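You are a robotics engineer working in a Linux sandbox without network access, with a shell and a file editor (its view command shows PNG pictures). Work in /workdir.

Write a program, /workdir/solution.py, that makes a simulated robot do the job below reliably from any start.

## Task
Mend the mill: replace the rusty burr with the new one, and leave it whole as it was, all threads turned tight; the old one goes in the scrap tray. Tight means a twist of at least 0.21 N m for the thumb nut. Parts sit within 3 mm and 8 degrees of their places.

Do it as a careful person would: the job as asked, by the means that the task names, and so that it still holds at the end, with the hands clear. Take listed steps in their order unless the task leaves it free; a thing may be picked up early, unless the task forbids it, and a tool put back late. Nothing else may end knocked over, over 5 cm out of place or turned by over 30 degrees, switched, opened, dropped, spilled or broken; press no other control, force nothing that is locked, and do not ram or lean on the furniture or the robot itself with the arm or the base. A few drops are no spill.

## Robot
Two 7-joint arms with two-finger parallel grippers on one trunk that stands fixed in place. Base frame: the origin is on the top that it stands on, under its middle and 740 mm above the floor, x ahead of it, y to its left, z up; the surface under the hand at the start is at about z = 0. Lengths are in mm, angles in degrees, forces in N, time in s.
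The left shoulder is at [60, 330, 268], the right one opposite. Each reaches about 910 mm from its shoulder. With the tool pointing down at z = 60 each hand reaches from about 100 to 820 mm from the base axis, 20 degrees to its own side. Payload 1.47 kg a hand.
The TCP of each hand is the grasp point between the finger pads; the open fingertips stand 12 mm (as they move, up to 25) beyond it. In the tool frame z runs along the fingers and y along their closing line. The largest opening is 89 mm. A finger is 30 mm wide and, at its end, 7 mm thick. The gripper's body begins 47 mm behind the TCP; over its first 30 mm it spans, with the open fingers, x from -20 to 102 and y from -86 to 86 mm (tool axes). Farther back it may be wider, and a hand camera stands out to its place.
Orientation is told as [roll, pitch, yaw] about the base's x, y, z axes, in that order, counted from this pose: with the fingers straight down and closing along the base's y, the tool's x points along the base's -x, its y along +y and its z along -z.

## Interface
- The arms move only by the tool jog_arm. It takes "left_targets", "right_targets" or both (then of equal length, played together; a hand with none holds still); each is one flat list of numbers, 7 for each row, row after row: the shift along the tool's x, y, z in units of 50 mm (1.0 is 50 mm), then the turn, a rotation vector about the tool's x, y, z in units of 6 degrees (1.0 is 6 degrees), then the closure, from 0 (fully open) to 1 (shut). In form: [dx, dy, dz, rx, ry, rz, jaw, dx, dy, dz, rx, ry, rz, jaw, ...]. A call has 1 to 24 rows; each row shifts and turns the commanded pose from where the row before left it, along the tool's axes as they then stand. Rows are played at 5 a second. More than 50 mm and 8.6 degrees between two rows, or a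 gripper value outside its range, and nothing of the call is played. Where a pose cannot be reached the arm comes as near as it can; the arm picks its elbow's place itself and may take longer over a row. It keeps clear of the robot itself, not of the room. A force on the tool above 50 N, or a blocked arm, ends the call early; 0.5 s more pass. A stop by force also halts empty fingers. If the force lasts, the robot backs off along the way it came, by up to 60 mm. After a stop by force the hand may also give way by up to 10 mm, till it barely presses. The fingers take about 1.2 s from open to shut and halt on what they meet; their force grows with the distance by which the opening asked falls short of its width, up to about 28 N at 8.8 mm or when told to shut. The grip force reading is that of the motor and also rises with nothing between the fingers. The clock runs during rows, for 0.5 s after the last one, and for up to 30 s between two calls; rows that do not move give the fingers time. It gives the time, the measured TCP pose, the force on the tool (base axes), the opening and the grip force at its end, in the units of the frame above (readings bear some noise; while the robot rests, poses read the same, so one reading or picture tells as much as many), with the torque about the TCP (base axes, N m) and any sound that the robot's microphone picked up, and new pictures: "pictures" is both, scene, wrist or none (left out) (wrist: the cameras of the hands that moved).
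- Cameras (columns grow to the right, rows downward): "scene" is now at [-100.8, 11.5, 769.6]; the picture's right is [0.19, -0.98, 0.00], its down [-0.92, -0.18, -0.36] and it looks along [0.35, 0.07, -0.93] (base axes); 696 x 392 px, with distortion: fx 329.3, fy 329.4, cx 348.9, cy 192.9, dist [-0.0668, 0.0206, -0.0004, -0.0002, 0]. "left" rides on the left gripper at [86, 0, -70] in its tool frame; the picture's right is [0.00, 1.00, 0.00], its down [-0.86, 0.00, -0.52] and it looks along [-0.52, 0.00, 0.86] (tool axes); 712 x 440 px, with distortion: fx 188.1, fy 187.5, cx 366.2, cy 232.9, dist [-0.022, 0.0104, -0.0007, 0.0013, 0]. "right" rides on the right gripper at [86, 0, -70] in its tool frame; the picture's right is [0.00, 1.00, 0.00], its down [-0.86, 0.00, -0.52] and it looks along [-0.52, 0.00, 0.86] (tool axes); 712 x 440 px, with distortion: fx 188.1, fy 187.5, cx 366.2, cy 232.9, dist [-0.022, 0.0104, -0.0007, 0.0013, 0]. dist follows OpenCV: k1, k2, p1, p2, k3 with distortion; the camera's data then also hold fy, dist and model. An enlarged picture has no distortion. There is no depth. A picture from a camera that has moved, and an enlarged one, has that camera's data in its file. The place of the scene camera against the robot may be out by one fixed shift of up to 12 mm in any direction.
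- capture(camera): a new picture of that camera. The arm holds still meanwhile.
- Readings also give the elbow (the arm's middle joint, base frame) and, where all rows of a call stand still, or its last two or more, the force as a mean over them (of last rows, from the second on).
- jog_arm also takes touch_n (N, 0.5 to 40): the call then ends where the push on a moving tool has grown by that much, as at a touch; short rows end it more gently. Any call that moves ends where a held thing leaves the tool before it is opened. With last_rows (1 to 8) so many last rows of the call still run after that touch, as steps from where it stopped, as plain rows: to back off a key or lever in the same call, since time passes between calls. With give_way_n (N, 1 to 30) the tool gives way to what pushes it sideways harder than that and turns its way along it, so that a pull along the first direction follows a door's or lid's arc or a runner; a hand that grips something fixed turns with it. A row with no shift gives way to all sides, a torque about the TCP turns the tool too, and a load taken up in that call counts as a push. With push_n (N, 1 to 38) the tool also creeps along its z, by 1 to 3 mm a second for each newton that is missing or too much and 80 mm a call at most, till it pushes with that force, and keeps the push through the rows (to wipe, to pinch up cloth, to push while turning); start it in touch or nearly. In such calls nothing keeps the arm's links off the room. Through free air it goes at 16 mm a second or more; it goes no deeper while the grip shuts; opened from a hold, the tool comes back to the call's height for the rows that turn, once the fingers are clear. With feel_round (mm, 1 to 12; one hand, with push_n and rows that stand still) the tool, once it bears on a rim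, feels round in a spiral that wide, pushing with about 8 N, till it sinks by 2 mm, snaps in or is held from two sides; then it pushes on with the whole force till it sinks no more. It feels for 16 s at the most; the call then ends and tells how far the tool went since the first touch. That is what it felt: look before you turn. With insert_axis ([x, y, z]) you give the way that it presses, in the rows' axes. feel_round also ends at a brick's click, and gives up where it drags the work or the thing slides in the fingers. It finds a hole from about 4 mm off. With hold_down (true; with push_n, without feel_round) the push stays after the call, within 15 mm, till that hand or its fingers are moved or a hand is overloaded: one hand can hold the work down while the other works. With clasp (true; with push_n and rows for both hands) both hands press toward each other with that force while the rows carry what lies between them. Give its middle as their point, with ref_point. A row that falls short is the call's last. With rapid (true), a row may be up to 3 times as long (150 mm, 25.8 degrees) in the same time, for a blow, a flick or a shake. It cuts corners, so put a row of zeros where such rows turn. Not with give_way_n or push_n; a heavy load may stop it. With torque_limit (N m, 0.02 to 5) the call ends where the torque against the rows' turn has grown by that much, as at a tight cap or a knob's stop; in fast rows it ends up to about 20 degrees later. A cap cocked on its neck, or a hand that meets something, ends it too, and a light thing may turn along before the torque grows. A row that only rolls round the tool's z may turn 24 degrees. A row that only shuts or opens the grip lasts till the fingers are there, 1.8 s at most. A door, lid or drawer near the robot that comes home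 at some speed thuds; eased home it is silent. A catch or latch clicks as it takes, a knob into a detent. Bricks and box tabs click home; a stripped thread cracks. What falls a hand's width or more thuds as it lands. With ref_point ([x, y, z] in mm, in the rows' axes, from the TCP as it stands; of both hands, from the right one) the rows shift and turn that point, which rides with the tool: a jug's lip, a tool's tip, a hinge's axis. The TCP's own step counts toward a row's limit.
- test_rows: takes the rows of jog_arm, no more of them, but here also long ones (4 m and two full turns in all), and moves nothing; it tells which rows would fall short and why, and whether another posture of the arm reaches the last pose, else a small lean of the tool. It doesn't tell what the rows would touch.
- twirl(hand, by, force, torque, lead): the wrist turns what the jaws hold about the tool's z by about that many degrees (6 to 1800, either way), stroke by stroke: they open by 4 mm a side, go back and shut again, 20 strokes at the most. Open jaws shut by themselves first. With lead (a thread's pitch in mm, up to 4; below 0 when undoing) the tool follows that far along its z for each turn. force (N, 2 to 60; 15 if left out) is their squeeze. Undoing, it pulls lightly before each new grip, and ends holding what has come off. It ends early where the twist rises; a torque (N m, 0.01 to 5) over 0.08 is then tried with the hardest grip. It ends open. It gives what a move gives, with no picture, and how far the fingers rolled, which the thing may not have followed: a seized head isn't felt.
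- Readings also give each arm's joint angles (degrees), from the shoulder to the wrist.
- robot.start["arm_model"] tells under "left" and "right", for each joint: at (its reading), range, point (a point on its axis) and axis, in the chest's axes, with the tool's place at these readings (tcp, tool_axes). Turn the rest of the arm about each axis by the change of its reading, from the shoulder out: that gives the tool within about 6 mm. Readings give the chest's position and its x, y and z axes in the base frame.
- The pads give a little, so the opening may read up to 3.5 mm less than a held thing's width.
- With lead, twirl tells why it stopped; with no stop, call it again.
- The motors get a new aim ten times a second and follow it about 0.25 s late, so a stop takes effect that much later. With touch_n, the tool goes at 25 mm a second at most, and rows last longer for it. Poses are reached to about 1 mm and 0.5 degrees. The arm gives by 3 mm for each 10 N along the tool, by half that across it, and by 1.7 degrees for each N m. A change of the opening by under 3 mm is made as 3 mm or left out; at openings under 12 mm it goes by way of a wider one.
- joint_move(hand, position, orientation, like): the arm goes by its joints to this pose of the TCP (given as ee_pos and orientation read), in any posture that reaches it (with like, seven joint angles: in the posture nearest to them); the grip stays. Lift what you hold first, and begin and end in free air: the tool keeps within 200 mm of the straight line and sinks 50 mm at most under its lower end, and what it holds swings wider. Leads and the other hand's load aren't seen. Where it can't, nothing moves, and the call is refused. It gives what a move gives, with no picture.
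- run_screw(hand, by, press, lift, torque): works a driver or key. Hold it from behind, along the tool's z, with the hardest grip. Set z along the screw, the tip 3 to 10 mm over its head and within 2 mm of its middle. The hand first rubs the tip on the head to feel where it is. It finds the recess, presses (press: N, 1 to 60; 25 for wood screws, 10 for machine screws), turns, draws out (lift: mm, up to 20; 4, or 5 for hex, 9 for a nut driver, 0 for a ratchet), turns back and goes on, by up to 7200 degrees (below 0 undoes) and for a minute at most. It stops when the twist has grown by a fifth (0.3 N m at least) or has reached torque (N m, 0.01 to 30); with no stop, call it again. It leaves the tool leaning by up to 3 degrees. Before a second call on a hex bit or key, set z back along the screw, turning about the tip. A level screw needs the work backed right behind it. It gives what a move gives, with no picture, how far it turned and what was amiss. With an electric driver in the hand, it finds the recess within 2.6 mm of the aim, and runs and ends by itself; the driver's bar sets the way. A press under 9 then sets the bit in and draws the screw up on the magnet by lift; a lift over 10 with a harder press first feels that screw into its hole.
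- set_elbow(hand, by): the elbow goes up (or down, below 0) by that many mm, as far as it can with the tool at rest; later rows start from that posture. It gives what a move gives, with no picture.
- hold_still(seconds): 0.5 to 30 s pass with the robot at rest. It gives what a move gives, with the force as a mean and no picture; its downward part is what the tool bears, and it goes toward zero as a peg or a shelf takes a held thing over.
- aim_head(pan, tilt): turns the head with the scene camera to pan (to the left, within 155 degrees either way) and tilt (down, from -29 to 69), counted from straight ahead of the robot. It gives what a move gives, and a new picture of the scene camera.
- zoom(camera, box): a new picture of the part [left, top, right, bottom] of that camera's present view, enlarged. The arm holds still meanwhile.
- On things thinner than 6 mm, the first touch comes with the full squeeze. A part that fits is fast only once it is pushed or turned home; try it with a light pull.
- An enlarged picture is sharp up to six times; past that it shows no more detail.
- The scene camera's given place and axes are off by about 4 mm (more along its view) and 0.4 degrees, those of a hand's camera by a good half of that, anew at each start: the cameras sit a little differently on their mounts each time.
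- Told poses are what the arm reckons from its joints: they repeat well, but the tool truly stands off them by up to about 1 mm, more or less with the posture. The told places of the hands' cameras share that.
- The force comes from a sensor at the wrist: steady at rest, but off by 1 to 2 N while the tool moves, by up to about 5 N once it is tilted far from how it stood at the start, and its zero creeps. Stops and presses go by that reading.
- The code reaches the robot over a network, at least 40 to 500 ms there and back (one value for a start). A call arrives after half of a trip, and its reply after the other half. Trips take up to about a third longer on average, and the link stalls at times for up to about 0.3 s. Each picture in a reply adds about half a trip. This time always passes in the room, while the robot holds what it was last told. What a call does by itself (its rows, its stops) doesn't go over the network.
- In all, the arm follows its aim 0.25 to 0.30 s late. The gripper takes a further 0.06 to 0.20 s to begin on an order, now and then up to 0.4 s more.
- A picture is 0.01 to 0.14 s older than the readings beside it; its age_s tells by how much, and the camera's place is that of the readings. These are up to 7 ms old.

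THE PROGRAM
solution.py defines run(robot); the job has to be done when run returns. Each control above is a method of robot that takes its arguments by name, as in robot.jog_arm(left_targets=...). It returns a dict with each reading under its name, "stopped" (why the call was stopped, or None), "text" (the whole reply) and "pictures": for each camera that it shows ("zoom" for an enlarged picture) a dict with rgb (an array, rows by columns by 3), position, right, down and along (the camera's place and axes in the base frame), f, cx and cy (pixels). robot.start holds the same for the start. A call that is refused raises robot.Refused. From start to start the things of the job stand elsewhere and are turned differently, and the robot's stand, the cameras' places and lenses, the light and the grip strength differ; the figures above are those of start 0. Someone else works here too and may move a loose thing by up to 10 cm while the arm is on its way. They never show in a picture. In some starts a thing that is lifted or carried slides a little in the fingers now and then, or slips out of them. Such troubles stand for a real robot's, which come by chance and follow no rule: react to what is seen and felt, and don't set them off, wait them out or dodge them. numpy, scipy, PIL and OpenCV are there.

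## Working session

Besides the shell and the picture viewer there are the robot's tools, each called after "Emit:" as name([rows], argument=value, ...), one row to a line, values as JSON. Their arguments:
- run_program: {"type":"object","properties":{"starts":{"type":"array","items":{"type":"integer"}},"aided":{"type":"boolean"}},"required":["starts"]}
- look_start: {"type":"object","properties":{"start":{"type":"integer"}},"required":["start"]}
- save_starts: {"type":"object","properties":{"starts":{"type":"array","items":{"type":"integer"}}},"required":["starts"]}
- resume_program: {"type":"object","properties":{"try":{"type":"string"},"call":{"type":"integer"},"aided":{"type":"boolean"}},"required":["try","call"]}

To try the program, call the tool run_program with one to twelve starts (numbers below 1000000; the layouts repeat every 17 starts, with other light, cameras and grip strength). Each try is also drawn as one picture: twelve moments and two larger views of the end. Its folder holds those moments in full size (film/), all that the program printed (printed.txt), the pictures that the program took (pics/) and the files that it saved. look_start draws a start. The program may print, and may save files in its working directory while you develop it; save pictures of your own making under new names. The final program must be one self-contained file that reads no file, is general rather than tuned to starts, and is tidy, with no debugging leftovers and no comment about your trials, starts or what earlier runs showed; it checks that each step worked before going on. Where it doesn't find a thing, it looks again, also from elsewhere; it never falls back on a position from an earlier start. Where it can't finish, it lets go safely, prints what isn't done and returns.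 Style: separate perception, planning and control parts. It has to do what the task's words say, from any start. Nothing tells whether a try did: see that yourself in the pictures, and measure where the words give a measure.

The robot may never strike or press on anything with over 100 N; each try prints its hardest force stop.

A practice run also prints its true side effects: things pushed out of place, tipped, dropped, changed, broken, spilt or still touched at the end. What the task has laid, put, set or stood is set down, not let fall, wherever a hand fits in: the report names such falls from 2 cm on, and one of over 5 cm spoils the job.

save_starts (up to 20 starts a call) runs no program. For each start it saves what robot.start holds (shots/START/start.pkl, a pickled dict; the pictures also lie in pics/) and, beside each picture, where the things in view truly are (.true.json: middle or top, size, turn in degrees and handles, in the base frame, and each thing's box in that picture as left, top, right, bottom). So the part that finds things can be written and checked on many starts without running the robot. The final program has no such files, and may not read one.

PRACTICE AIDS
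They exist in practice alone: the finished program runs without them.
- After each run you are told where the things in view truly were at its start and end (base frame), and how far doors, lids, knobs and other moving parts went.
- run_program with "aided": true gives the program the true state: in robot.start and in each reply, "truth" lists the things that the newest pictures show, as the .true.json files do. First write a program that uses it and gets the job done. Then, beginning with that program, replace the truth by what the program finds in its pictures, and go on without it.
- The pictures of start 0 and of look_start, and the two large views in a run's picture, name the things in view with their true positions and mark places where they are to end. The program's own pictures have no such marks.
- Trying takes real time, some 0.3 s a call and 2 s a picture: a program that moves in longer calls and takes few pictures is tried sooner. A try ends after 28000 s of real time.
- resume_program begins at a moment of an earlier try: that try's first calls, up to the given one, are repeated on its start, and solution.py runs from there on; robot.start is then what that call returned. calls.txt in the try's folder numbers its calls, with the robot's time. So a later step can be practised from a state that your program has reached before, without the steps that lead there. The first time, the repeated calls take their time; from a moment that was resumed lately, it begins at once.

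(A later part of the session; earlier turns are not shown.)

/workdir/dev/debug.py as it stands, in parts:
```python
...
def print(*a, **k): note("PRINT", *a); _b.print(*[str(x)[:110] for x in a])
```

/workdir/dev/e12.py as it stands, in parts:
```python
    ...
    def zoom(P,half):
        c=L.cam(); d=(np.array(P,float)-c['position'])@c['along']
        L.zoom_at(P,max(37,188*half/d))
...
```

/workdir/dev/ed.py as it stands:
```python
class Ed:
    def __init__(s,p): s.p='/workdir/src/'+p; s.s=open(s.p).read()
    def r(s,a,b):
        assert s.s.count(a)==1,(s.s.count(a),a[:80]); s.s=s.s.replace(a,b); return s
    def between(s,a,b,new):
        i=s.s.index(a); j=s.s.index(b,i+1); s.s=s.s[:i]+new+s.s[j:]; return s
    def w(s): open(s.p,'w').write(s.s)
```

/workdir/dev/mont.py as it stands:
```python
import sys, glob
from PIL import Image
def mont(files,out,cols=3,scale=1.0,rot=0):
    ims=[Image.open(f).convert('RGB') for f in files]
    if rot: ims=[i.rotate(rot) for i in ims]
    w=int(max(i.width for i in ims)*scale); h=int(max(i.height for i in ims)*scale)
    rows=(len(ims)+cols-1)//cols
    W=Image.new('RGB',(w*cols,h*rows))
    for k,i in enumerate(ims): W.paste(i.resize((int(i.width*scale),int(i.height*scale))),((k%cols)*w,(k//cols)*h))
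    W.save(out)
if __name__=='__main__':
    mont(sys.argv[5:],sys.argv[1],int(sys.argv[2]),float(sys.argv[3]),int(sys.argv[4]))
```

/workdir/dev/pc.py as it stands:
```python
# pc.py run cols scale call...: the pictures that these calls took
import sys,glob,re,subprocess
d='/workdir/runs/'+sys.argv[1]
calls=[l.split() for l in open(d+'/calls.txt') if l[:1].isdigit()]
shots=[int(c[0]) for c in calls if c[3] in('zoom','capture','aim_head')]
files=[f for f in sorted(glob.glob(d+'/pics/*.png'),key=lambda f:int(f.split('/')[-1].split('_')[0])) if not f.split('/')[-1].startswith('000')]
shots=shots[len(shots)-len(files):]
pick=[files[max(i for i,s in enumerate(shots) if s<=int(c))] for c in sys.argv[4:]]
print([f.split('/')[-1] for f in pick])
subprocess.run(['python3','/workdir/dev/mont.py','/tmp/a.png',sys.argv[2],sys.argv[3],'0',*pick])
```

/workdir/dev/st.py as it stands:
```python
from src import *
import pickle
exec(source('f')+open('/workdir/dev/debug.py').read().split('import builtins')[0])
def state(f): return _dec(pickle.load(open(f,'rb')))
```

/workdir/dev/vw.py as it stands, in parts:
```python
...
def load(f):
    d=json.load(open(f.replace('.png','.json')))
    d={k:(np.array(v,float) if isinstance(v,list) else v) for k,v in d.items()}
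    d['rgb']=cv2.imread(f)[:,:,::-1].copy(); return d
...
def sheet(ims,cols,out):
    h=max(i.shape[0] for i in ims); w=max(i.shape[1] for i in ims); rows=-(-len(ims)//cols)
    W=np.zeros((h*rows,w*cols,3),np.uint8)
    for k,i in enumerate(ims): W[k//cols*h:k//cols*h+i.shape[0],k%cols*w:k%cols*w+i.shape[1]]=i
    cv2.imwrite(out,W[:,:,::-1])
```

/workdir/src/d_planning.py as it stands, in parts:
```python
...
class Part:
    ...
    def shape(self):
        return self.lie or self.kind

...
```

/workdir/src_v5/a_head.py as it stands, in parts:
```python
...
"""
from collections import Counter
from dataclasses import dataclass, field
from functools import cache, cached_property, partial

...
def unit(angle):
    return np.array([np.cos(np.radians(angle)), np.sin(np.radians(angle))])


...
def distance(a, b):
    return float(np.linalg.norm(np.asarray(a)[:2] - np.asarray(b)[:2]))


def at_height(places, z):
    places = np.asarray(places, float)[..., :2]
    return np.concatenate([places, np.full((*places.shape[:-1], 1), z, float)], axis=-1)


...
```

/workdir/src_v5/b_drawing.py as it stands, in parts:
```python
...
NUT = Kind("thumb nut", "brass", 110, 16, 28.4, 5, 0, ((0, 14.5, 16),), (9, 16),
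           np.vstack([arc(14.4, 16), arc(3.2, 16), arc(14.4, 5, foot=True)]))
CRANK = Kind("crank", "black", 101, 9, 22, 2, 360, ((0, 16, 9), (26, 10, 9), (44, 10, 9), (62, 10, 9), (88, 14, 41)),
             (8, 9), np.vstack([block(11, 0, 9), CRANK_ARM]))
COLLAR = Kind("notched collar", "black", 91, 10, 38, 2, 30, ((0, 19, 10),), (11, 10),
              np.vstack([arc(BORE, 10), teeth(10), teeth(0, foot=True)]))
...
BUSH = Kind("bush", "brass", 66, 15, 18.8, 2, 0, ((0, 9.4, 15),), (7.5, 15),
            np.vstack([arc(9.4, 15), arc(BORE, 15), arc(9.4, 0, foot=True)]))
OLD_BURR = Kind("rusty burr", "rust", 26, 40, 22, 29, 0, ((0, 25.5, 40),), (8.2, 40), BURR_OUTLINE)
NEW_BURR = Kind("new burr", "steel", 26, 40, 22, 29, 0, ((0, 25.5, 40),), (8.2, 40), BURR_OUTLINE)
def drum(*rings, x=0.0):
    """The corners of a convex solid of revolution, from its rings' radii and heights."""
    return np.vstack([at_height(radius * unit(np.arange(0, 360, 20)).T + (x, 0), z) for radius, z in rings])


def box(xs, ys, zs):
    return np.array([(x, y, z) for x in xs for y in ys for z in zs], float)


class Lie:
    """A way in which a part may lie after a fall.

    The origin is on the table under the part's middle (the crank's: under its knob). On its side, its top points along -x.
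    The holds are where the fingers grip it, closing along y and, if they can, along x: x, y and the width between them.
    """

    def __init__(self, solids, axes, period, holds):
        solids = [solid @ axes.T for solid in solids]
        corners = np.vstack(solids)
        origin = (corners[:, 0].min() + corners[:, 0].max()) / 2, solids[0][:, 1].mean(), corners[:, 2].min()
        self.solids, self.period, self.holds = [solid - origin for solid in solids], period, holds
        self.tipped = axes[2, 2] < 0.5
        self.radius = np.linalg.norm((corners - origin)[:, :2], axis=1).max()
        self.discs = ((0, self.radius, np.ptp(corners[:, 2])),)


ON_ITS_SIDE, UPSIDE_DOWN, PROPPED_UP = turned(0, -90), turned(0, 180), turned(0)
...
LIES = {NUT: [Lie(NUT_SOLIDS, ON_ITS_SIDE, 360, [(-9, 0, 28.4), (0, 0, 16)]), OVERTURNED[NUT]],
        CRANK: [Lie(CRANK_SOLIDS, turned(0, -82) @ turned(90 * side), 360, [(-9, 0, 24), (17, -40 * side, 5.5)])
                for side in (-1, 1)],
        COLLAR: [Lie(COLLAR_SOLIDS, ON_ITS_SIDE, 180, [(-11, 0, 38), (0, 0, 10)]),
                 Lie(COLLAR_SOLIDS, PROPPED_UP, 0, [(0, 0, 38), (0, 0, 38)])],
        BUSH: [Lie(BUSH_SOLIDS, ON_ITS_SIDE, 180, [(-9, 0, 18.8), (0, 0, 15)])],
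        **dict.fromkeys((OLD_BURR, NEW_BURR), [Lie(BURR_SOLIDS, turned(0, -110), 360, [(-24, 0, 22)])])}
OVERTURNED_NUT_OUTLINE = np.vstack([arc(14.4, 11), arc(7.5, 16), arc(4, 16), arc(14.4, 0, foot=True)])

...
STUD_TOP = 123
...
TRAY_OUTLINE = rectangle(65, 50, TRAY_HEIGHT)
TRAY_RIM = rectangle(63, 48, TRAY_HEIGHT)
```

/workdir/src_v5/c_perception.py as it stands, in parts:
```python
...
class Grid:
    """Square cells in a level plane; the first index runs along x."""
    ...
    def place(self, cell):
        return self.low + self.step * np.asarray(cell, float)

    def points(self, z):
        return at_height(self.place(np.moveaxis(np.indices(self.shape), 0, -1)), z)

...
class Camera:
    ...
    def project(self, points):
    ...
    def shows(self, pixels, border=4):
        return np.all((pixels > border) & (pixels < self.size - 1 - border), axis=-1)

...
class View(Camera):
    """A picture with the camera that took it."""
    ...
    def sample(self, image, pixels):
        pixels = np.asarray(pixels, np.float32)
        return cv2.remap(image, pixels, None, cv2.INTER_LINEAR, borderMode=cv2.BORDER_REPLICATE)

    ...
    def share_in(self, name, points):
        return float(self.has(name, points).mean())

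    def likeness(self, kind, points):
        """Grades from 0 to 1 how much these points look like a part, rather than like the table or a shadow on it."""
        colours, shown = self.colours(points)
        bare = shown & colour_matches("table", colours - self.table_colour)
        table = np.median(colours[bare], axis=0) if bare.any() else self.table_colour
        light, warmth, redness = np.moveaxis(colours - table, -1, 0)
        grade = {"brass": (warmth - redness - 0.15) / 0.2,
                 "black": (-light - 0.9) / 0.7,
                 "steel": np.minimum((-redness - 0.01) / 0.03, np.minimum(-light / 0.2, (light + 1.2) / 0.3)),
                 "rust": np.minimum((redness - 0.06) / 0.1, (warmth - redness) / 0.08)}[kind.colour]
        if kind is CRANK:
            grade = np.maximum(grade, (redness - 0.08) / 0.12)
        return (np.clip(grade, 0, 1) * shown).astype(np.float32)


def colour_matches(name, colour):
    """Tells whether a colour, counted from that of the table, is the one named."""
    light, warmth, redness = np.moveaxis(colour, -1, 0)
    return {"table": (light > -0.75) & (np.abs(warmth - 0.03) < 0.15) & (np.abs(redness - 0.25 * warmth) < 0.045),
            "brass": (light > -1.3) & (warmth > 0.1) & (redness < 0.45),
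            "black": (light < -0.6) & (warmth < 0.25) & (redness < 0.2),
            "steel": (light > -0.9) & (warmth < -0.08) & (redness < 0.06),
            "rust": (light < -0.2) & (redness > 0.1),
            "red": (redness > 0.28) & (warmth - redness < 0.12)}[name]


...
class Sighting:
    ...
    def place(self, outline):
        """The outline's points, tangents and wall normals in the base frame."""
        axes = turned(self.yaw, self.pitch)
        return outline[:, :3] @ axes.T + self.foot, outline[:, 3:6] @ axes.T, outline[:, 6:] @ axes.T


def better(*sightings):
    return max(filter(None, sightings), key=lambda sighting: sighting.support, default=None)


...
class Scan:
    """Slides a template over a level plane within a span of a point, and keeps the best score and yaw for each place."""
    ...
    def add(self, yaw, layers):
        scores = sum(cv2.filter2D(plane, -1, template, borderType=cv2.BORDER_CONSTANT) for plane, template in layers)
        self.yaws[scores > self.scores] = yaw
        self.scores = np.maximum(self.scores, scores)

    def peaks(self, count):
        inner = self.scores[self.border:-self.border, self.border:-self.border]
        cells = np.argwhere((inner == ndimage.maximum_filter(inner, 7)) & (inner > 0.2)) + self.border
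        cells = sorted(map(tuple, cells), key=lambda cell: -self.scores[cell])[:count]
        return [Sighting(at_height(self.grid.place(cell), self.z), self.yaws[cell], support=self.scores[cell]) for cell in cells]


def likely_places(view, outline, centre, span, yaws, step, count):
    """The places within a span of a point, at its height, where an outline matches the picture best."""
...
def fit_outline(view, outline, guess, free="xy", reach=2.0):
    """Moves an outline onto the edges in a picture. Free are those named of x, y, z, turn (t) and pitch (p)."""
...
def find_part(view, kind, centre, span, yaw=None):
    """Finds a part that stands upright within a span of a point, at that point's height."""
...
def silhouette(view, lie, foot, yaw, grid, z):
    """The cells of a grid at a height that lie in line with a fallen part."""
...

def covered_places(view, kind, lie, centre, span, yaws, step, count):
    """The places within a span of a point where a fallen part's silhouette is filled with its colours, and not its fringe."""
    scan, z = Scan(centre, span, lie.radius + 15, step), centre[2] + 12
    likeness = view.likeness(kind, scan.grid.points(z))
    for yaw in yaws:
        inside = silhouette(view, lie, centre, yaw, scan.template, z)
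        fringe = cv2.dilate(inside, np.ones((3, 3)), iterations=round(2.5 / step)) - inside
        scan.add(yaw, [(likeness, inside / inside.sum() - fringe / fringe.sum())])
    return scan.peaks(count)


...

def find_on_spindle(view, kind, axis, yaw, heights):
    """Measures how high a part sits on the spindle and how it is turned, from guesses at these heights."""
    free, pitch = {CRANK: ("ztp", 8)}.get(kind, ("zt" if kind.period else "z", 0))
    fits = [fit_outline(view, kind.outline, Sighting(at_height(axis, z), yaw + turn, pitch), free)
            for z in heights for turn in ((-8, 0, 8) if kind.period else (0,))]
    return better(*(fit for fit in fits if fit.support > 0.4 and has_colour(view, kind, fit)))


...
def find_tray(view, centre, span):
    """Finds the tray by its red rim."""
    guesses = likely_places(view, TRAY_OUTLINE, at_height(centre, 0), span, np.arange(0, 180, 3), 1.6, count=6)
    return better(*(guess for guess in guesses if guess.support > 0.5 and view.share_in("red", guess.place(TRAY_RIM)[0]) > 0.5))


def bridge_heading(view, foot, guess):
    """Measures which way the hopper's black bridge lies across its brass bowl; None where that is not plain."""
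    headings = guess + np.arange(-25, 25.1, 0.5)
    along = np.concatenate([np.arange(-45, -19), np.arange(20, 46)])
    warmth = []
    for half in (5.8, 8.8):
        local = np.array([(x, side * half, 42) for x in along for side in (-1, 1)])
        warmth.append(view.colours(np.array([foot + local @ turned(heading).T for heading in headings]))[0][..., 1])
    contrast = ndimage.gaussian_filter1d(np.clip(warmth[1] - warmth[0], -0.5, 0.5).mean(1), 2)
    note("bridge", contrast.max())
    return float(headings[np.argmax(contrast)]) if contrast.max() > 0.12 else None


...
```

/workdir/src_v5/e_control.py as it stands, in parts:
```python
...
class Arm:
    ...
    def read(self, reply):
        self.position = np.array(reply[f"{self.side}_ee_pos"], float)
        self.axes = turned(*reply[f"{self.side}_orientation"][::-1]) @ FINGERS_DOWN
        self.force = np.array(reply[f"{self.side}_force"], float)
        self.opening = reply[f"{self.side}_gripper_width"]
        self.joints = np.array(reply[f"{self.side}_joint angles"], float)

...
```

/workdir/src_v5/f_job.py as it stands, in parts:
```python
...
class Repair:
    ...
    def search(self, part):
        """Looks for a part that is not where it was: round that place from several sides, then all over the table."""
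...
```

```bash
cd /workdir/dev; cat t18.py t26.py src.py; cat vw.py | head -30; ls ../runs | tail -12
```

```text
exec(open('st.py').read())
from vw import load,sheet
ims=[]
for n in (288,292,296,303,304,312,317,322):
    v=View(load(f'../runs/037_start3/pics/{n}_zoom.png'))
    g=Grid((449,348),(569,468),0.5); c,sh=v.colours(g.points(12))
    if sh.mean()<0.5: continue
    fs=sorted(find_fallen(v,NEW_BURR,np.array([480,380,0.]),140),key=lambda s:-s.support)
    print(n,[(s.foot.round(1),s.yaw,round(float(s.support),2)) for s in fs[:3]])
    im=v.sample(v.rgb,v.project(g.points(12))).astype(np.uint8).copy()
    if fs:
        m=silhouette(v,fs[0].lie,fs[0].foot,fs[0].yaw,g,12).astype(np.uint8)
        im[(cv2.dilate(m,np.ones((3,3)))-m)>0]=(255,0,0)
    ims+=[im,np.repeat((v.likeness(NEW_BURR,g.points(12))*255).astype(np.uint8)[...,None],3,2)]
sheet([cv2.resize(i,None,fx=1.6,fy=1.6) for i in ims],4,'/tmp/a.png')
exec(open('st.py').read())
from vw import load
def show(f,spots,sc=0.9):
    v=View(load('../runs/'+f)); lg=np.log(cv2.GaussianBlur(v.rgb,(0,0),2)+4)
    for name,(x,y) in spots.items():
        r,g,b=lg[int(y/sc),int(x/sc)]; c=np.array([g,r-b,r-g])-v.table_colour
        print(f'{name:10s}',c.round(2),'w-r',round(float(c[1]-c[2]),2))
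show('040_start18/pics/257_zoom.png',dict(rust=(305,245),rust2=(325,215),rustneck=(328,232),red=(330,160),reddark=(270,160),rim=(270,135),green=(240,350),steel=(225,265)))
show('040_start18/pics/269_zoom.png',dict(rust=(385,200),rustdark=(360,215),red=(310,130),reddark=(290,235),green=(560,205),greendark=(570,270)))
show('040_start17/pics/454_zoom.png',dict(collar=(230,90),bridge=(365,215),bowl=(400,120),bowl2=(260,220),bowl3=(440,170),knob=(570,105),crank=(620,75),green=(400,20),burr=(350,75)))
show('040_start17/pics/258_zoom.png',dict(rust=(305,212),rustneck=(310,262),red=(270,200),nut=(520,150),bush=(432,272),green=(560,225),steel=(465,300)))
for f in ('040_start17/pics/258_zoom.png','040_start17/pics/262_zoom.png','040_start18/pics/257_zoom.png','040_start18/pics/262_zoom.png'):
    v=View(load('../runs/'+f)); c=np.array([250,170,0.]) if '17' in f else np.array([270,230,0.])
    for name,o in (('outer',TRAY_OUTLINE),('both',np.vstack([rectangle(65,50,26),rectangle(62,47,26)])),('both2',np.vstack([rectangle(65,50,26),rectangle(61,46,26)]))):
        gs=likely_places(v,o,c,130,np.arange(0,180,3),1.6,count=6); f2=max((fit_outline(v,o,g,'xyt',3.0) for g in gs[:4]),key=lambda s:s.support)
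        print(f[9:],name,gs[0].foot[:2].round(1),round(float(gs[0].support),2),f2.foot[:2].round(1),round(f2.yaw),round(f2.support,2))
import sys,glob; sys.path.insert(0,'/workdir/dev')
import time
def source(upto='z'): return ''.join(open(f).read() for f in sorted(glob.glob('/workdir/src/*.py')) if f.split('/')[-1][0]<=upto)
import numpy as np, cv2, json, glob
def load(f):
    d=json.load(open(f.replace('.png','.json')))
    d={k:(np.array(v,float) if isinstance(v,list) else v) for k,v in d.items()}
    d['rgb']=cv2.imread(f)[:,:,::-1].copy(); return d
def proj(c,P):
    d=np.asarray(P,float)-c['position']; w=d@c['along']
    x=d@c['right']/w; y=d@c['down']/w
    if 'dist' in c:
        k1,k2,p1,p2,k3=c['dist']; r2=x*x+y*y; g=1+k1*r2+k2*r2*r2+k3*r2**3
        x,y=x*g+2*p1*x*y+p2*(r2+2*x*x), y*g+p1*(r2+2*y*y)+2*p2*x*y
    return np.stack([c['f']*x+c['cx'],c.get('fy',c['f'])*y+c['cy']],-1)
def rect(c,xy,z,half,n=640,gamma=0.6,grid=5):
    t=(np.arange(n)-(n-1)/2)*2*half/n
    X,Y=np.meshgrid(xy[0]+t,xy[1]-t)
    uv=proj(c,np.stack([X,Y,np.full_like(X,z)],-1)).astype(np.float32)
    im=cv2.remap(c['rgb'],uv[...,0],uv[...,1],cv2.INTER_CUBIC)
    im=(255*(im/255.)**gamma).astype(np.uint8)
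    for k in range(-int(half//grid),int(half//grid)+1):
        u=int(round((n-1)/2+k*grid*n/2/half)); L=14 if k%2==0 else 7
        cv2.line(im,(u,0),(u,L),(255,0,0)); cv2.line(im,(0,u),(L,u),(255,0,0))
        for j in range(-int(half//grid),int(half//grid)+1):
            v=int(round((n-1)/2+j*grid*n/2/half)); cv2.circle(im,(u,v),1 if (k or j) else 3,(0,255,255),-1)
    return im
def sheet(ims,cols,out):
    h=max(i.shape[0] for i in ims); w=max(i.shape[1] for i in ims); rows=-(-len(ims)//cols)
    W=np.zeros((h*rows,w*cols,3),np.uint8)
    for k,i in enumerate(ims): W[k//cols*h:k//cols*h+i.shape[0],k%cols*w:k%cols*w+i.shape[1]]=i
    cv2.imwrite(out,W[:,:,::-1])
038_start11
038_start15
038_start16
038_start3
039_start10
039_start15
039_start3
039_start8
040_start17
040_start18
040_start21
040_start26
```

```bash
cd /workdir/dev; python3 t26.py; python3 pc.py 040_start17 3 0.6 454 456 461; cp /tmp/a.png /tmp/b.png; python3 pc.py 040_start18 3 0.6 257 262 269; python3 -c "
import cv2,numpy as np
a=cv2.imread('/tmp/a.png');b=cv2.imread('/tmp/b.png');w=min(a.shape[1],b.shape[1]);cv2.imwrite('/tmp/a.png',np.vstack([b[:,:w],a[:,:w]]))"
```

```text
rust       [-0.9   0.38  0.37] w-r 0.01
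rust2      [-1.2   0.33  0.44] w-r -0.11
rustneck   [-0.76  0.27  0.3 ] w-r -0.02
red        [-0.92  0.77  0.91] w-r -0.13
reddark    [-1.79  0.82  0.83] w-r -0.01
rim        [-1.9   1.13  1.14] w-r -0.01
green      [-0.6  -0.45 -0.41] w-r -0.04
steel      [-0.43 -0.03  0.03] w-r -0.06
rust       [-1.33  0.44  0.35] w-r 0.09
rustdark   [-1.05  0.4   0.35] w-r 0.05
red        [-0.98  0.67  0.78] w-r -0.12
reddark    [-1.47  0.78  0.86] w-r -0.08
green      [-1.29 -0.32 -0.37] w-r 0.05
greendark  [-1.54 -0.3  -0.26] w-r -0.04
collar     [-1.46 -0.23 -0.05] w-r -0.19
bridge     [-1.67 -0.22 -0.05] w-r -0.17
bowl       [-1.75  1.41  0.4 ] w-r 1.01
bowl2      [-1.63  1.27  0.39] w-r 0.89
bowl3      [-1.4   0.95  0.28] w-r 0.67
knob       [-0.66  0.18  0.22] w-r -0.05
crank      [-2.04 -0.11 -0.05] w-r -0.05
green      [-0.78  0.79  0.22] w-r 0.57
burr       [-2.13  0.34  0.08] w-r 0.26
rust       [-1.46  0.38  0.32] w-r 0.06
rustneck   [-1.45  0.04  0.16] w-r -0.12
red        [-0.48  0.27  0.48] w-r -0.2
nut        [-0.54  0.86  0.24] w-r 0.62
bush       [-0.44  0.78  0.22] w-r 0.56
green      [-0.61 -0.45 -0.38] w-r -0.07
steel      [-0.34 -0.14 -0.06] w-r -0.09
17/pics/258_zoom.png outer [249.6 166.4] 0.69 [247.4 164.9] 88 0.51
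17/pics/258_zoom.png both [252.8 166.4] 0.71 [253.2 165.4] 88 0.4
17/pics/258_zoom.png both2 [252.8 166.4] 0.7 [253.  164.5] 88 0.36
17/pics/262_zoom.png outer [246.4 164.8] 0.72 [247.1 164.7] 88 0.53
17/pics/262_zoom.png both [248.  166.4] 0.67 [248.3 165.3] 88 0.39
17/pics/262_zoom.png both2 [249.6 166.4] 0.63 [257.9 167.9] 88 0.36
18/pics/257_zoom.png outer [272.8 229.6] 0.81 [273.2 228.8] 127 0.62
18/pics/257_zoom.png both [272.8 231.2] 0.83 [271.5 231.1] 127 0.45
18/pics/257_zoom.png both2 [272.8 231.2] 0.83 [272. 233.] 127 0.44
18/pics/262_zoom.png outer [269.6 229.6] 0.84 [270.4 230. ] 127 0.65
18/pics/262_zoom.png both [268.  232.8] 0.85 [269.3 231.7] 127 0.46
18/pics/262_zoom.png both2 [269.6 231.2] 0.83 [268.  233.2] 127 0.42
['496_zoom.png', '496_zoom.png', '496_zoom.png']
['295_zoom.png', '299_zoom.png', '304_zoom.png']
```

View /tmp/a.png

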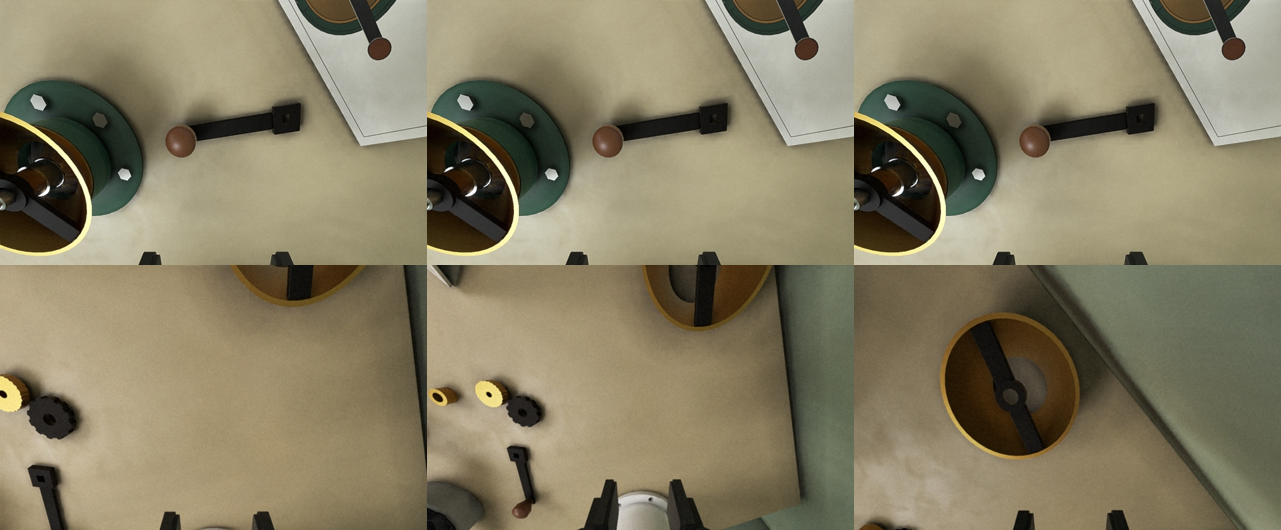

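```bash
cd /workdir/runs; python3 ../dev/mont.py /tmp/a.png 3 0.65 0 040_start17/pics/{454,456,461}_zoom.png 040_start18/pics/{257,262,269}_zoom.png
```

```text
(no output)
```

View /tmp/a.png

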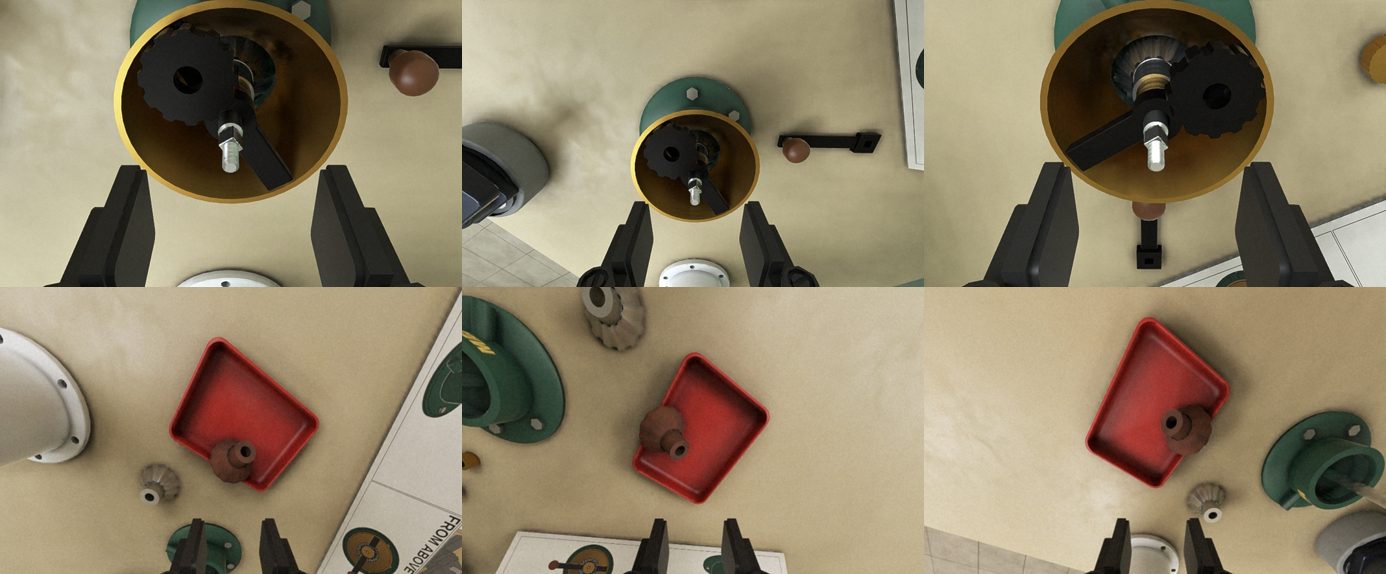

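```bash
cd /workdir/runs; python3 - <<'E'
import re,glob
for f in sorted(glob.glob('03[3-9]_*/log.txt')):
    out=[]
    L=open(f).read().split('\n')
    for i,l in enumerate(L):
        m=re.search(r'spot (.*?) \(\[(.*?)\] \[(.*?)\]',l)
        if m:
            d=[float(x) for x in m.group(3).split()]
            if (d[0]**2+d[1]**2)**.5>25 and not any('lost' in x or 'tipped' in x for x in L[max(0,i-6):i]): out.append(f'moved:{m.group(1)}:{int((d[0]**2+d[1]**2)**.5)}')
        m=re.search(r'\] lost (.*?) \[(.*?)\]',l)
        if m: out.append(f'SLIP:{m.group(1)}@'+','.join(str(int(float(x))) for x in m.group(2).split()))
    print(f[:-8],' '.join(out)[:230])
E
```

```text
033_start10 
033_start11 
033_start12 
033_start13 
033_start14 SLIP:crank@339,-400,134 moved:crank:98
033_start9 moved:new burr:57
034_start0 
034_start12 
034_start2 
034_start4 
034_start6 
034_start7 
035_start0 moved:crank:79
035_start12 moved:crank:103 moved:bush:50
035_start2 moved:thumb nut:118 moved:crank:122 moved:notched collar:62
036_start0 moved:crank:102 moved:notched collar:76
036_start4 moved:crank:84 moved:notched collar:74
036_start8 moved:crank:109
037_start1 
037_start14 SLIP:thumb nut@201,-120,95
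037_start15 SLIP:bush@211,-200,123 SLIP:bush@246,-404,135
037_start16 SLIP:bush@219,-60,12 moved:new burr:81
037_start3 SLIP:new burr@478,272,132
037_start8 
038_start11 SLIP:bush@240,-151,33
038_start15 SLIP:bush@211,-199,114 moved:hopper:74
038_start16 
038_start3 SLIP:bush@323,208,54
039_start10 
039_start15 
039_start3 
039_start8 SLIP:bush@149,60,110 SLIP:rusty burr@149,62,77
```

```bash
cd /workdir; cp -r src src_v5b; cd dev; cat > /tmp/e.py <<'E'
from ed import Ed
e=Ed('a_head.py')
e.r("from collections import Counter\n","from collections import Counter\nfrom copy import copy\n").w()

e=Ed('b_drawing.py')
e.r('''def box(xs, ys, zs):''','''def ball(radius):
    return drum(*(radius * unit(angle) for angle in range(-75, 76, 30)))


def box(xs, ys, zs):''')
e.r('''    The holds are where the fingers grip it, closing along y and, if they can, along x: x, y and the width between them.
    """

    def __init__(self, solids, axes, period, holds):''','''    The holds are where the fingers grip it, closing along y and, if they can, along x: x, y and the width between them.
    A part that is adrift leans on something in no known way. It counts as a ball, and may hang so much lower than that.
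    """

    def __init__(self, solids, axes, period, holds, adrift=0):''')
e.r("        self.tipped = axes[2, 2] < 0.5\n","        self.tipped, self.adrift = axes[2, 2] < 0.5, adrift\n")
e.r("OVERTURNED_NUT_OUTLINE =",'''ADRIFT = {kind: Lie([ball(radius)], PROPPED_UP, 0, [(0, 0, width)] * 2, adrift=hang) for kind, radius, width, hang in (
    (NUT, 13, 31, 12), (CRANK, 12, 26, 85), (COLLAR, 16, 38, 12), (BUSH, 10, 23, 10), (OLD_BURR, 21, 54, 20), (NEW_BURR, 21, 54, 20))}
OVERTURNED_NUT_OUTLINE =''')
e.w()

e=Ed('c_perception.py')
e.between('''    def likeness(self, kind, points):''','''def colour_matches''','''    def likeness(self, shades, points):
        """Grades from 0 to 1 how much these points have one of some colours, and are not the table or a shadow on it."""
        colours, shown = self.colours(points)
        bare = shown & colour_matches("table", colours - self.table_colour)
        table = np.median(colours[bare], axis=0) if bare.any() else self.table_colour
        light, warmth, redness = np.moveaxis(colours - table, -1, 0)
        tests = {"brass": [(warmth - redness - 0.15) / 0.2],
                 "black": [(-light - 0.9) / 0.7, (0.45 - warmth) / 0.2, (redness + 0.26) / 0.08],
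                 "steel": [(-redness - 0.01) / 0.03, -light / 0.2, (light + 1.2) / 0.3, (redness + 0.28) / 0.08],
                 "rust": [(redness - 0.08) / 0.1, (0.58 - redness) / 0.1, (redness - warmth + 0.3) / 0.12]}
        return (np.max([np.min(tests[shade], axis=0) for shade in shades], axis=0).clip(0, 1) * shown).astype(np.float32)

    def without(self, discs):
        """The same picture with the things that these upright discs cover painted over in the table's colour."""
        view = copy(self)
        light, warmth, redness = view.table_colour
        view.rgb = self.rgb.copy()
        for x, y, radius, top in discs:
            corners = self.project(drum((radius + 2, 0), (radius + 2, top)) + (x, y, 0))
            cv2.fillConvexPoly(view.rgb, cv2.convexHull(corners.astype(np.int32)),
                               (np.exp(light + np.array([redness, 0, redness - warmth])) - 4).tolist())
        return view


''')
e.between('''def covered_places(''','''def find_on_spindle''','''def covered_places(views, shades, lie, centre, span, yaws, step, count):
    """The places within a span of a point where a fallen part's silhouette is filled with its colours, and not its fringe."""
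    scan, z = Scan(centre, span, lie.radius + 20, step), centre[2] + 12
    likenesses = [view.likeness(shades, scan.grid.points(z)) / len(views) for view in views]
    for yaw in yaws:
        insides = [silhouette(view, lie, centre, yaw, scan.template, z) for view in views]
        fringes = [cv2.dilate(inside, np.ones((3, 3)), iterations=round((2.5 + 5 * bool(lie.adrift)) / step)) - inside for inside in insides]
        scan.add(yaw, zip(likenesses, (inside / inside.sum() - fringe / fringe.sum() for inside, fringe in zip(insides, fringes))))
    return [replace(peak, lie=lie) for peak in scan.peaks(count)]


def find_fallen(view, kind, centre, span):
    """Finds all places within a span of a point where a part seems to lie as it fell."""
    found, shades = [], [kind.colour] + ["rust"] * (kind is CRANK)
    for lie in LIES.get(kind, ()):
        yaws, turns = (np.arange(0, lie.period, 6), np.arange(-10, 11, 2)) if lie.period else ([0], np.zeros(1))
        for guess in covered_places([view], shades, lie, centre, span, yaws, 1.2 + 0.6 * (kind is CRANK), count=4):
            found += covered_places([view], shades, lie, guess.foot, 5, guess.yaw + turns, 0.6, count=1)
    return [fit for fit in found if fit.support > 0.55]


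def find_adrift(views, kind, centre, span):
    """Finds the place, at any height, where pictures from several sides all show a patch of a part's colour and size."""
    shades = ["rust" if kind is CRANK else kind.colour]     # the crank's knob has much that colour
    found = [fit for z in range(-6, STUD_TOP, 4)
             for fit in covered_places(views, shades, ADRIFT[kind], at_height(centre, z), span, [0], 1.5, count=1)]
    return better(*(fit for fit in found if fit.support > 0.4))


''')
e.between('''    guesses = likely_places(view, TRAY_OUTLINE''','''def bridge_heading''','''    guesses = likely_places(view, TRAY_OUTLINE, at_height(centre, 0), span, np.arange(0, 180, 3), 1.6, count=6)
    return better(*(replace(fit_outline(view, TRAY_OUTLINE, guess, "xyt", 3.0), support=guess.support) for guess in guesses
                    if guess.support > 0.5 and view.share_in("red", guess.place(TRAY_RIM)[0]) > 0.5))


''')
e.w()
Ed('a_head.py').r("from dataclasses import dataclass, field","from dataclasses import dataclass, field, replace").w()
E
python3 /tmp/e.py; cat > t27.py <<'E'
exec(open('st.py').read())
from vw import load
import time
def T(run,ns,kind,c,true):
    vs=[View(load(f'../runs/{run}/pics/{n}_zoom.png')) for n in ns]
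    t=time.time(); f=find_adrift(vs,kind,np.array([*c,0.]),100)
    print(kind.name,f and ((f.foot+(0,0,ADRIFT[kind].radius)).round(1),round(float(f.support),2)),'true',true,round(time.time()-t,1))
import glob
print([f.split('/')[-1] for f in sorted(glob.glob('../runs/040_start17/pics/4[56]*png'))])
T('040_start17',(456,463),COLLAR,(212,-90),(211,-72,95))
T('040_start17',(454,461),COLLAR,(212,-90),(211,-72,95))
T('040_start18',(257,262,269),OLD_BURR,(260,220),(257,209,34))
T('040_start18',(257,262,269),NEW_BURR,(200,220),(146,200,20))
T('040_start17',(456,463),CRANK,(280,-90),'knob')
E
python3 t27.py
```

```text
['454_zoom.png', '456_zoom.png', '461_zoom.png', '463_zoom.png', '468_zoom.png']Traceback (most recent call last):
  File "/tmp/e.py", line 1, in <module>
    from ed import Ed
ModuleNotFoundError: No module named 'ed'
Traceback (most recent call last):
  File "/workdir/dev/t27.py", line 10, in <module>
    T('040_start17',(456,463),COLLAR,(212,-90),(211,-72,95))
    ~^^^^^^^^^^^^^^^^^^^^^^^^^^^^^^^^^^^^^^^^^^^^^^^^^^^^^^^
  File "/workdir/dev/t27.py", line 6, in T
    t=time.time(); f=find_adrift(vs,kind,np.array([*c,0.]),100)
                     ^^^^^^^^^^^
NameError: name 'find_adrift' is not defined
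```

```bash
cd /workdir/dev; PYTHONPATH=. python3 /tmp/e.py; python3 t27.py
```

```text
['454_zoom.png', '456_zoom.png', '461_zoom.png', '463_zoom.png', '468_zoom.png']
notched collar (array([211. , -67. ,  97.5]), 0.6) true (211, -72, 95) 0.4
notched collar (array([211. , -67. ,  97.5]), 0.62) true (211, -72, 95) 0.4
rusty burr (array([248.5, 204. ,  34.3]), 0.69) true (257, 209, 34) 0.7
new burr None true (146, 200, 20) 0.7
crank (array([ 300. , -163. ,   29.6]), 0.63) true knob 0.4
```

```bash
cd /workdir/dev; cat layouts.py | head -20; cat > t28.py <<'E'
exec(open('st.py').read())
from vw import load,sheet
import glob
B={0:(105,-14),1:(146,200),2:(268,41),3:(479,273),4:(203,129),5:(215,-94),6:(163,-8),7:(222,-23),8:(266,41),9:(249,35),10:(278,-192),11:(269,389),12:(200,-107),13:(229,327),14:(110,-7),15:(167,118),16:(266,-172)}
ims=[]
for run in sorted(glob.glob('../runs/03[789]_*')+glob.glob('../runs/040_*')):
    k=int(run.split('start')[1]); c=np.array([*B[k%17],0.])
    best=None
    for f in sorted(glob.glob(run+'/pics/*zoom.json')):
        n=int(f.split('/')[-1].split('_')[0])
        if n>330 or n<20: continue
        import json
        d=json.load(open(f)); e=np.array(d['position'])
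        if distance(e,c)<130 and e[2]>180 and e[2]<330:
            v=View(load(f.replace('.json','.png')))
            if v.shows(v.project(c+(0,0,15)),70) and find_part(v,NEW_BURR,c,6): best=v; break
    if best is None: continue
    v=best; g=Grid(c[:2]-45,c[:2]+45,0.6)
    im=v.sample(v.rgb,v.project(g.points(12))).astype(np.uint8)
    col,_=v.colours(g.points(12)); bare=colour_matches('table',col-v.table_colour); col=col-np.median(col[bare],axis=0)
    gray=lambda a: np.repeat((np.clip(a,0,1)*255).astype(np.uint8)[...,None],3,2)
    ims.append(np.vstack([im,gray(v.likeness(['steel'],g.points(12))),gray(0.5-col[...,1]*2.5),gray(0.5-col[...,2]*6),gray(-col[...,0])]))
print(len(ims))
sheet(ims[:11],11,'/tmp/a.png')
E
python3 t28.py
```

```text
import json,glob,numpy as np
def layout(n):
    T={}
    for g in glob.glob(f'/workdir/shots/{n}/pics/*.true.json'):
        for t in json.load(open(g))['things']: T[t['name']]=t
    return T
def xy(t): return np.array((t.get('centre') or t['top'])[:2])
if __name__=='__main__':
    out={}
    for n in range(17):
        T=layout(n); s=f'{n:2d} '
        out[n]=[xy(T[k]).tolist() for k in ('thumb nut','new burr','scrap tray')]+[T['mill crank']['yaw']]
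        for k in ('thumb nut','new burr','scrap tray'):
            p=xy(T[k]); s+=f"{k[-4:]} ({p[0]:4.0f},{p[1]:4.0f}) L{np.linalg.norm(p-[60,330]):4.0f} R{np.linalg.norm(p-[60,-330]):4.0f} | "
        print(s)
    print(out)
15
```

View /tmp/a.png

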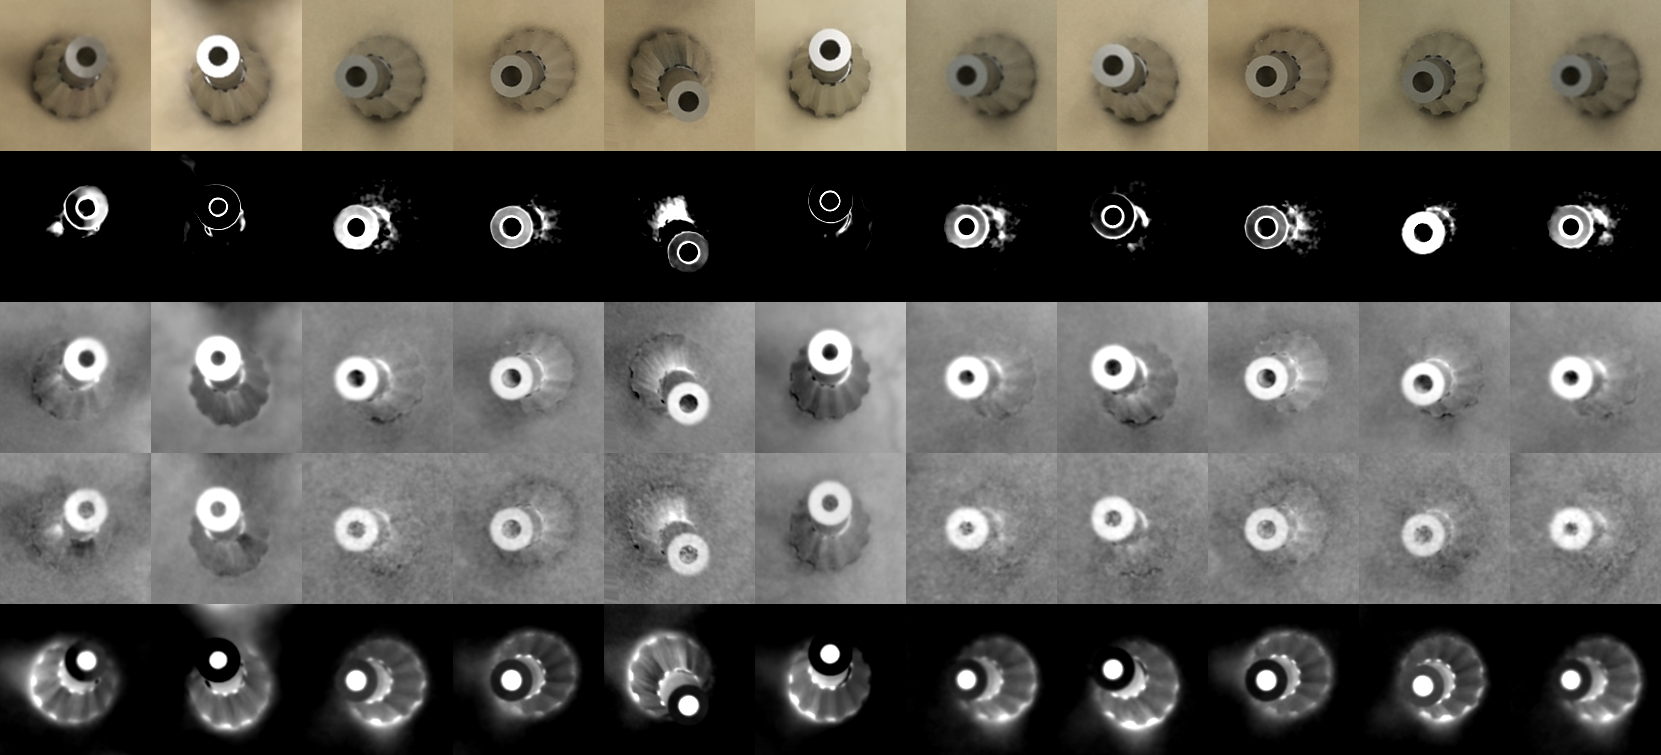

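```bash
cd /workdir/dev; cat > /tmp/e.py <<'E'
from ed import Ed
e=Ed('c_perception.py')
e.between('''    def likeness(self, shades, points):''','''    def without(''','''    def likeness(self, shades, grid, z):
        """Grades from 0 to 1 how much the cells of a grid have one of some colours, and are not the table or a shadow on it.

        Steel mirrors the table, except on top; so it is also known by the fine pattern of its flutes.
        """
        colours, shown = self.colours(grid.points(z))
        bare = shown & colour_matches("table", colours - self.table_colour)
        table = np.median(colours[bare], axis=0) if bare.any() else self.table_colour
        light, warmth, redness = np.moveaxis(colours - table, -1, 0)
        blur = partial(ndimage.gaussian_filter, sigma=1.5 / grid.step)
        pattern = np.maximum((blur(np.abs(light - blur(light))) - 0.015) / 0.012, (-warmth - 0.08) / 0.06)
        tests = {"brass": [(warmth - redness - 0.15) / 0.2],
                 "black": [(-light - 0.9) / 0.7, (0.45 - warmth) / 0.2, (redness + 0.26) / 0.08],
                 "steel": [pattern, (light + 1.5) / 0.3, (redness + 0.26) / 0.08, (0.16 - redness) / 0.06, (0.35 - warmth) / 0.1],
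                 "rust": [(redness - 0.08) / 0.1, (0.58 - redness) / 0.1, (redness - warmth + 0.3) / 0.12]}
        return (np.max([np.min(tests[shade], axis=0) for shade in shades], axis=0).clip(0, 1) * shown).astype(np.float32)

''')
e.r("view.likeness(shades, scan.grid.points(z))","view.likeness(shades, scan.grid, z)")
e.w()
E
PYTHONPATH=. python3 /tmp/e.py; sed -i "s/v.likeness(\['steel'\],g.points(12))),gray(0.5-col\[...,1\]\*2.5),gray(0.5-col\[...,2\]\*6),gray(-col\[...,0\])/v.likeness(['steel'],g,12))/" t28.py; python3 t28.py; cp /tmp/a.png /tmp/b.png; sed -i "s/v.likeness(NEW_BURR,g.points(12))/v.likeness(['steel'],g,12)/; s/fx=1.6,fy=1.6) for i in ims\],4/fx=.85,fy=.85) for i in ims],8/" t18.py; python3 t18.py; python3 t27.py; python3 -c "
import cv2,numpy as np
a=cv2.imread('/tmp/a.png');b=cv2.imread('/tmp/b.png');w=min(a.shape[1],b.shape[1]);cv2.imwrite('/tmp/a.png',np.vstack([b[:,:w],a[:,:w]]))"
```

```text
15
288 []
292 []
296 []
317 []
['454_zoom.png', '456_zoom.png', '461_zoom.png', '463_zoom.png', '468_zoom.png']
notched collar (array([211. , -67. ,  97.5]), 0.6) true (211, -72, 95) 0.5
notched collar (array([211. , -67. ,  97.5]), 0.62) true (211, -72, 95) 0.5
rusty burr (array([248.5, 204. ,  34.3]), 0.69) true (257, 209, 34) 0.7
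new burr (array([161.5, 199.5,  38.3]), 0.48) true (146, 200, 20) 0.7
crank (array([ 300. , -163. ,   29.6]), 0.63) true knob 0.4
```

View /tmp/a.png

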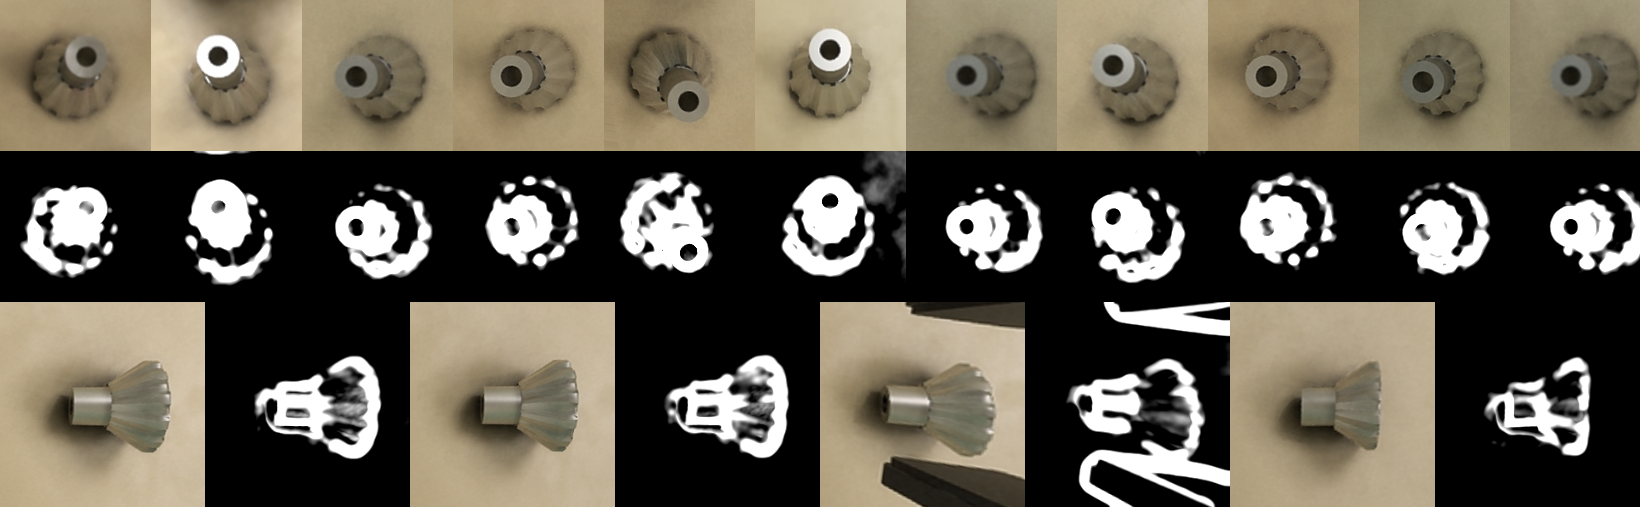

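```bash
cd /workdir/dev; cat > /tmp/e.py <<'E'
from ed import Ed
e=Ed('c_perception.py')
e.between('''        blur = partial(''','''        tests = {''','''        blur = partial(ndimage.gaussian_filter, sigma=1.5 / grid.step)
        pattern = (blur(np.abs(light - blur(light))) - 0.01) / 0.01
        pattern = cv2.erode(cv2.dilate(pattern, grid.disc(6)), grid.disc(8.5))
''')
e.r('''    def lookup(self, values, places):''','''    def disc(self, radius):
        return cv2.getStructuringElement(cv2.MORPH_ELLIPSE, (2 * round(radius / self.step) + 1,) * 2)

    def lookup(self, values, places):''')
e.r('''        fringes = [cv2.dilate(inside, np.ones((3, 3)), iterations=round((2.5 + 5 * bool(lie.adrift)) / step)) - inside for inside in insides]''',
'''        fringes = [cv2.dilate(inside, scan.grid.disc(8 if lie.adrift else 3)) - inside for inside in insides]''')
e.w()
E
PYTHONPATH=. python3 /tmp/e.py; python3 t28.py; cp /tmp/a.png /tmp/b.png;  python3 t18.py; python3 t27.py; python3 -c "
import cv2,numpy as np
a=cv2.imread('/tmp/a.png');b=cv2.imread('/tmp/b.png');w=min(a.shape[1],b.shape[1]);cv2.imwrite('/tmp/a.png',np.vstack([b[:,:w],a[:,:w]]))"
```

```text
15
288 []
292 [(array([507.2, 412.6,   0. ]), np.float64(96.0), 0.62), (array([515., 421.,   0.]), np.float64(224.0), 0.6)]
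296 []
317 [(array([506.6, 418.6,   0. ]), np.float64(314.0), 0.58)]
['454_zoom.png', '456_zoom.png', '461_zoom.png', '463_zoom.png', '468_zoom.png']
notched collar (array([211. , -67. ,  97.5]), 0.56) true (211, -72, 95) 0.5
notched collar (array([211. , -67. ,  97.5]), 0.57) true (211, -72, 95) 0.4
rusty burr (array([248.5, 204. ,  34.3]), 0.65) true (257, 209, 34) 0.7
new burr (array([157. , 199.5,  18.3]), 0.61) true (146, 200, 20) 0.7
crank (array([ 300. , -163. ,   29.6]), 0.62) true knob 0.5
```

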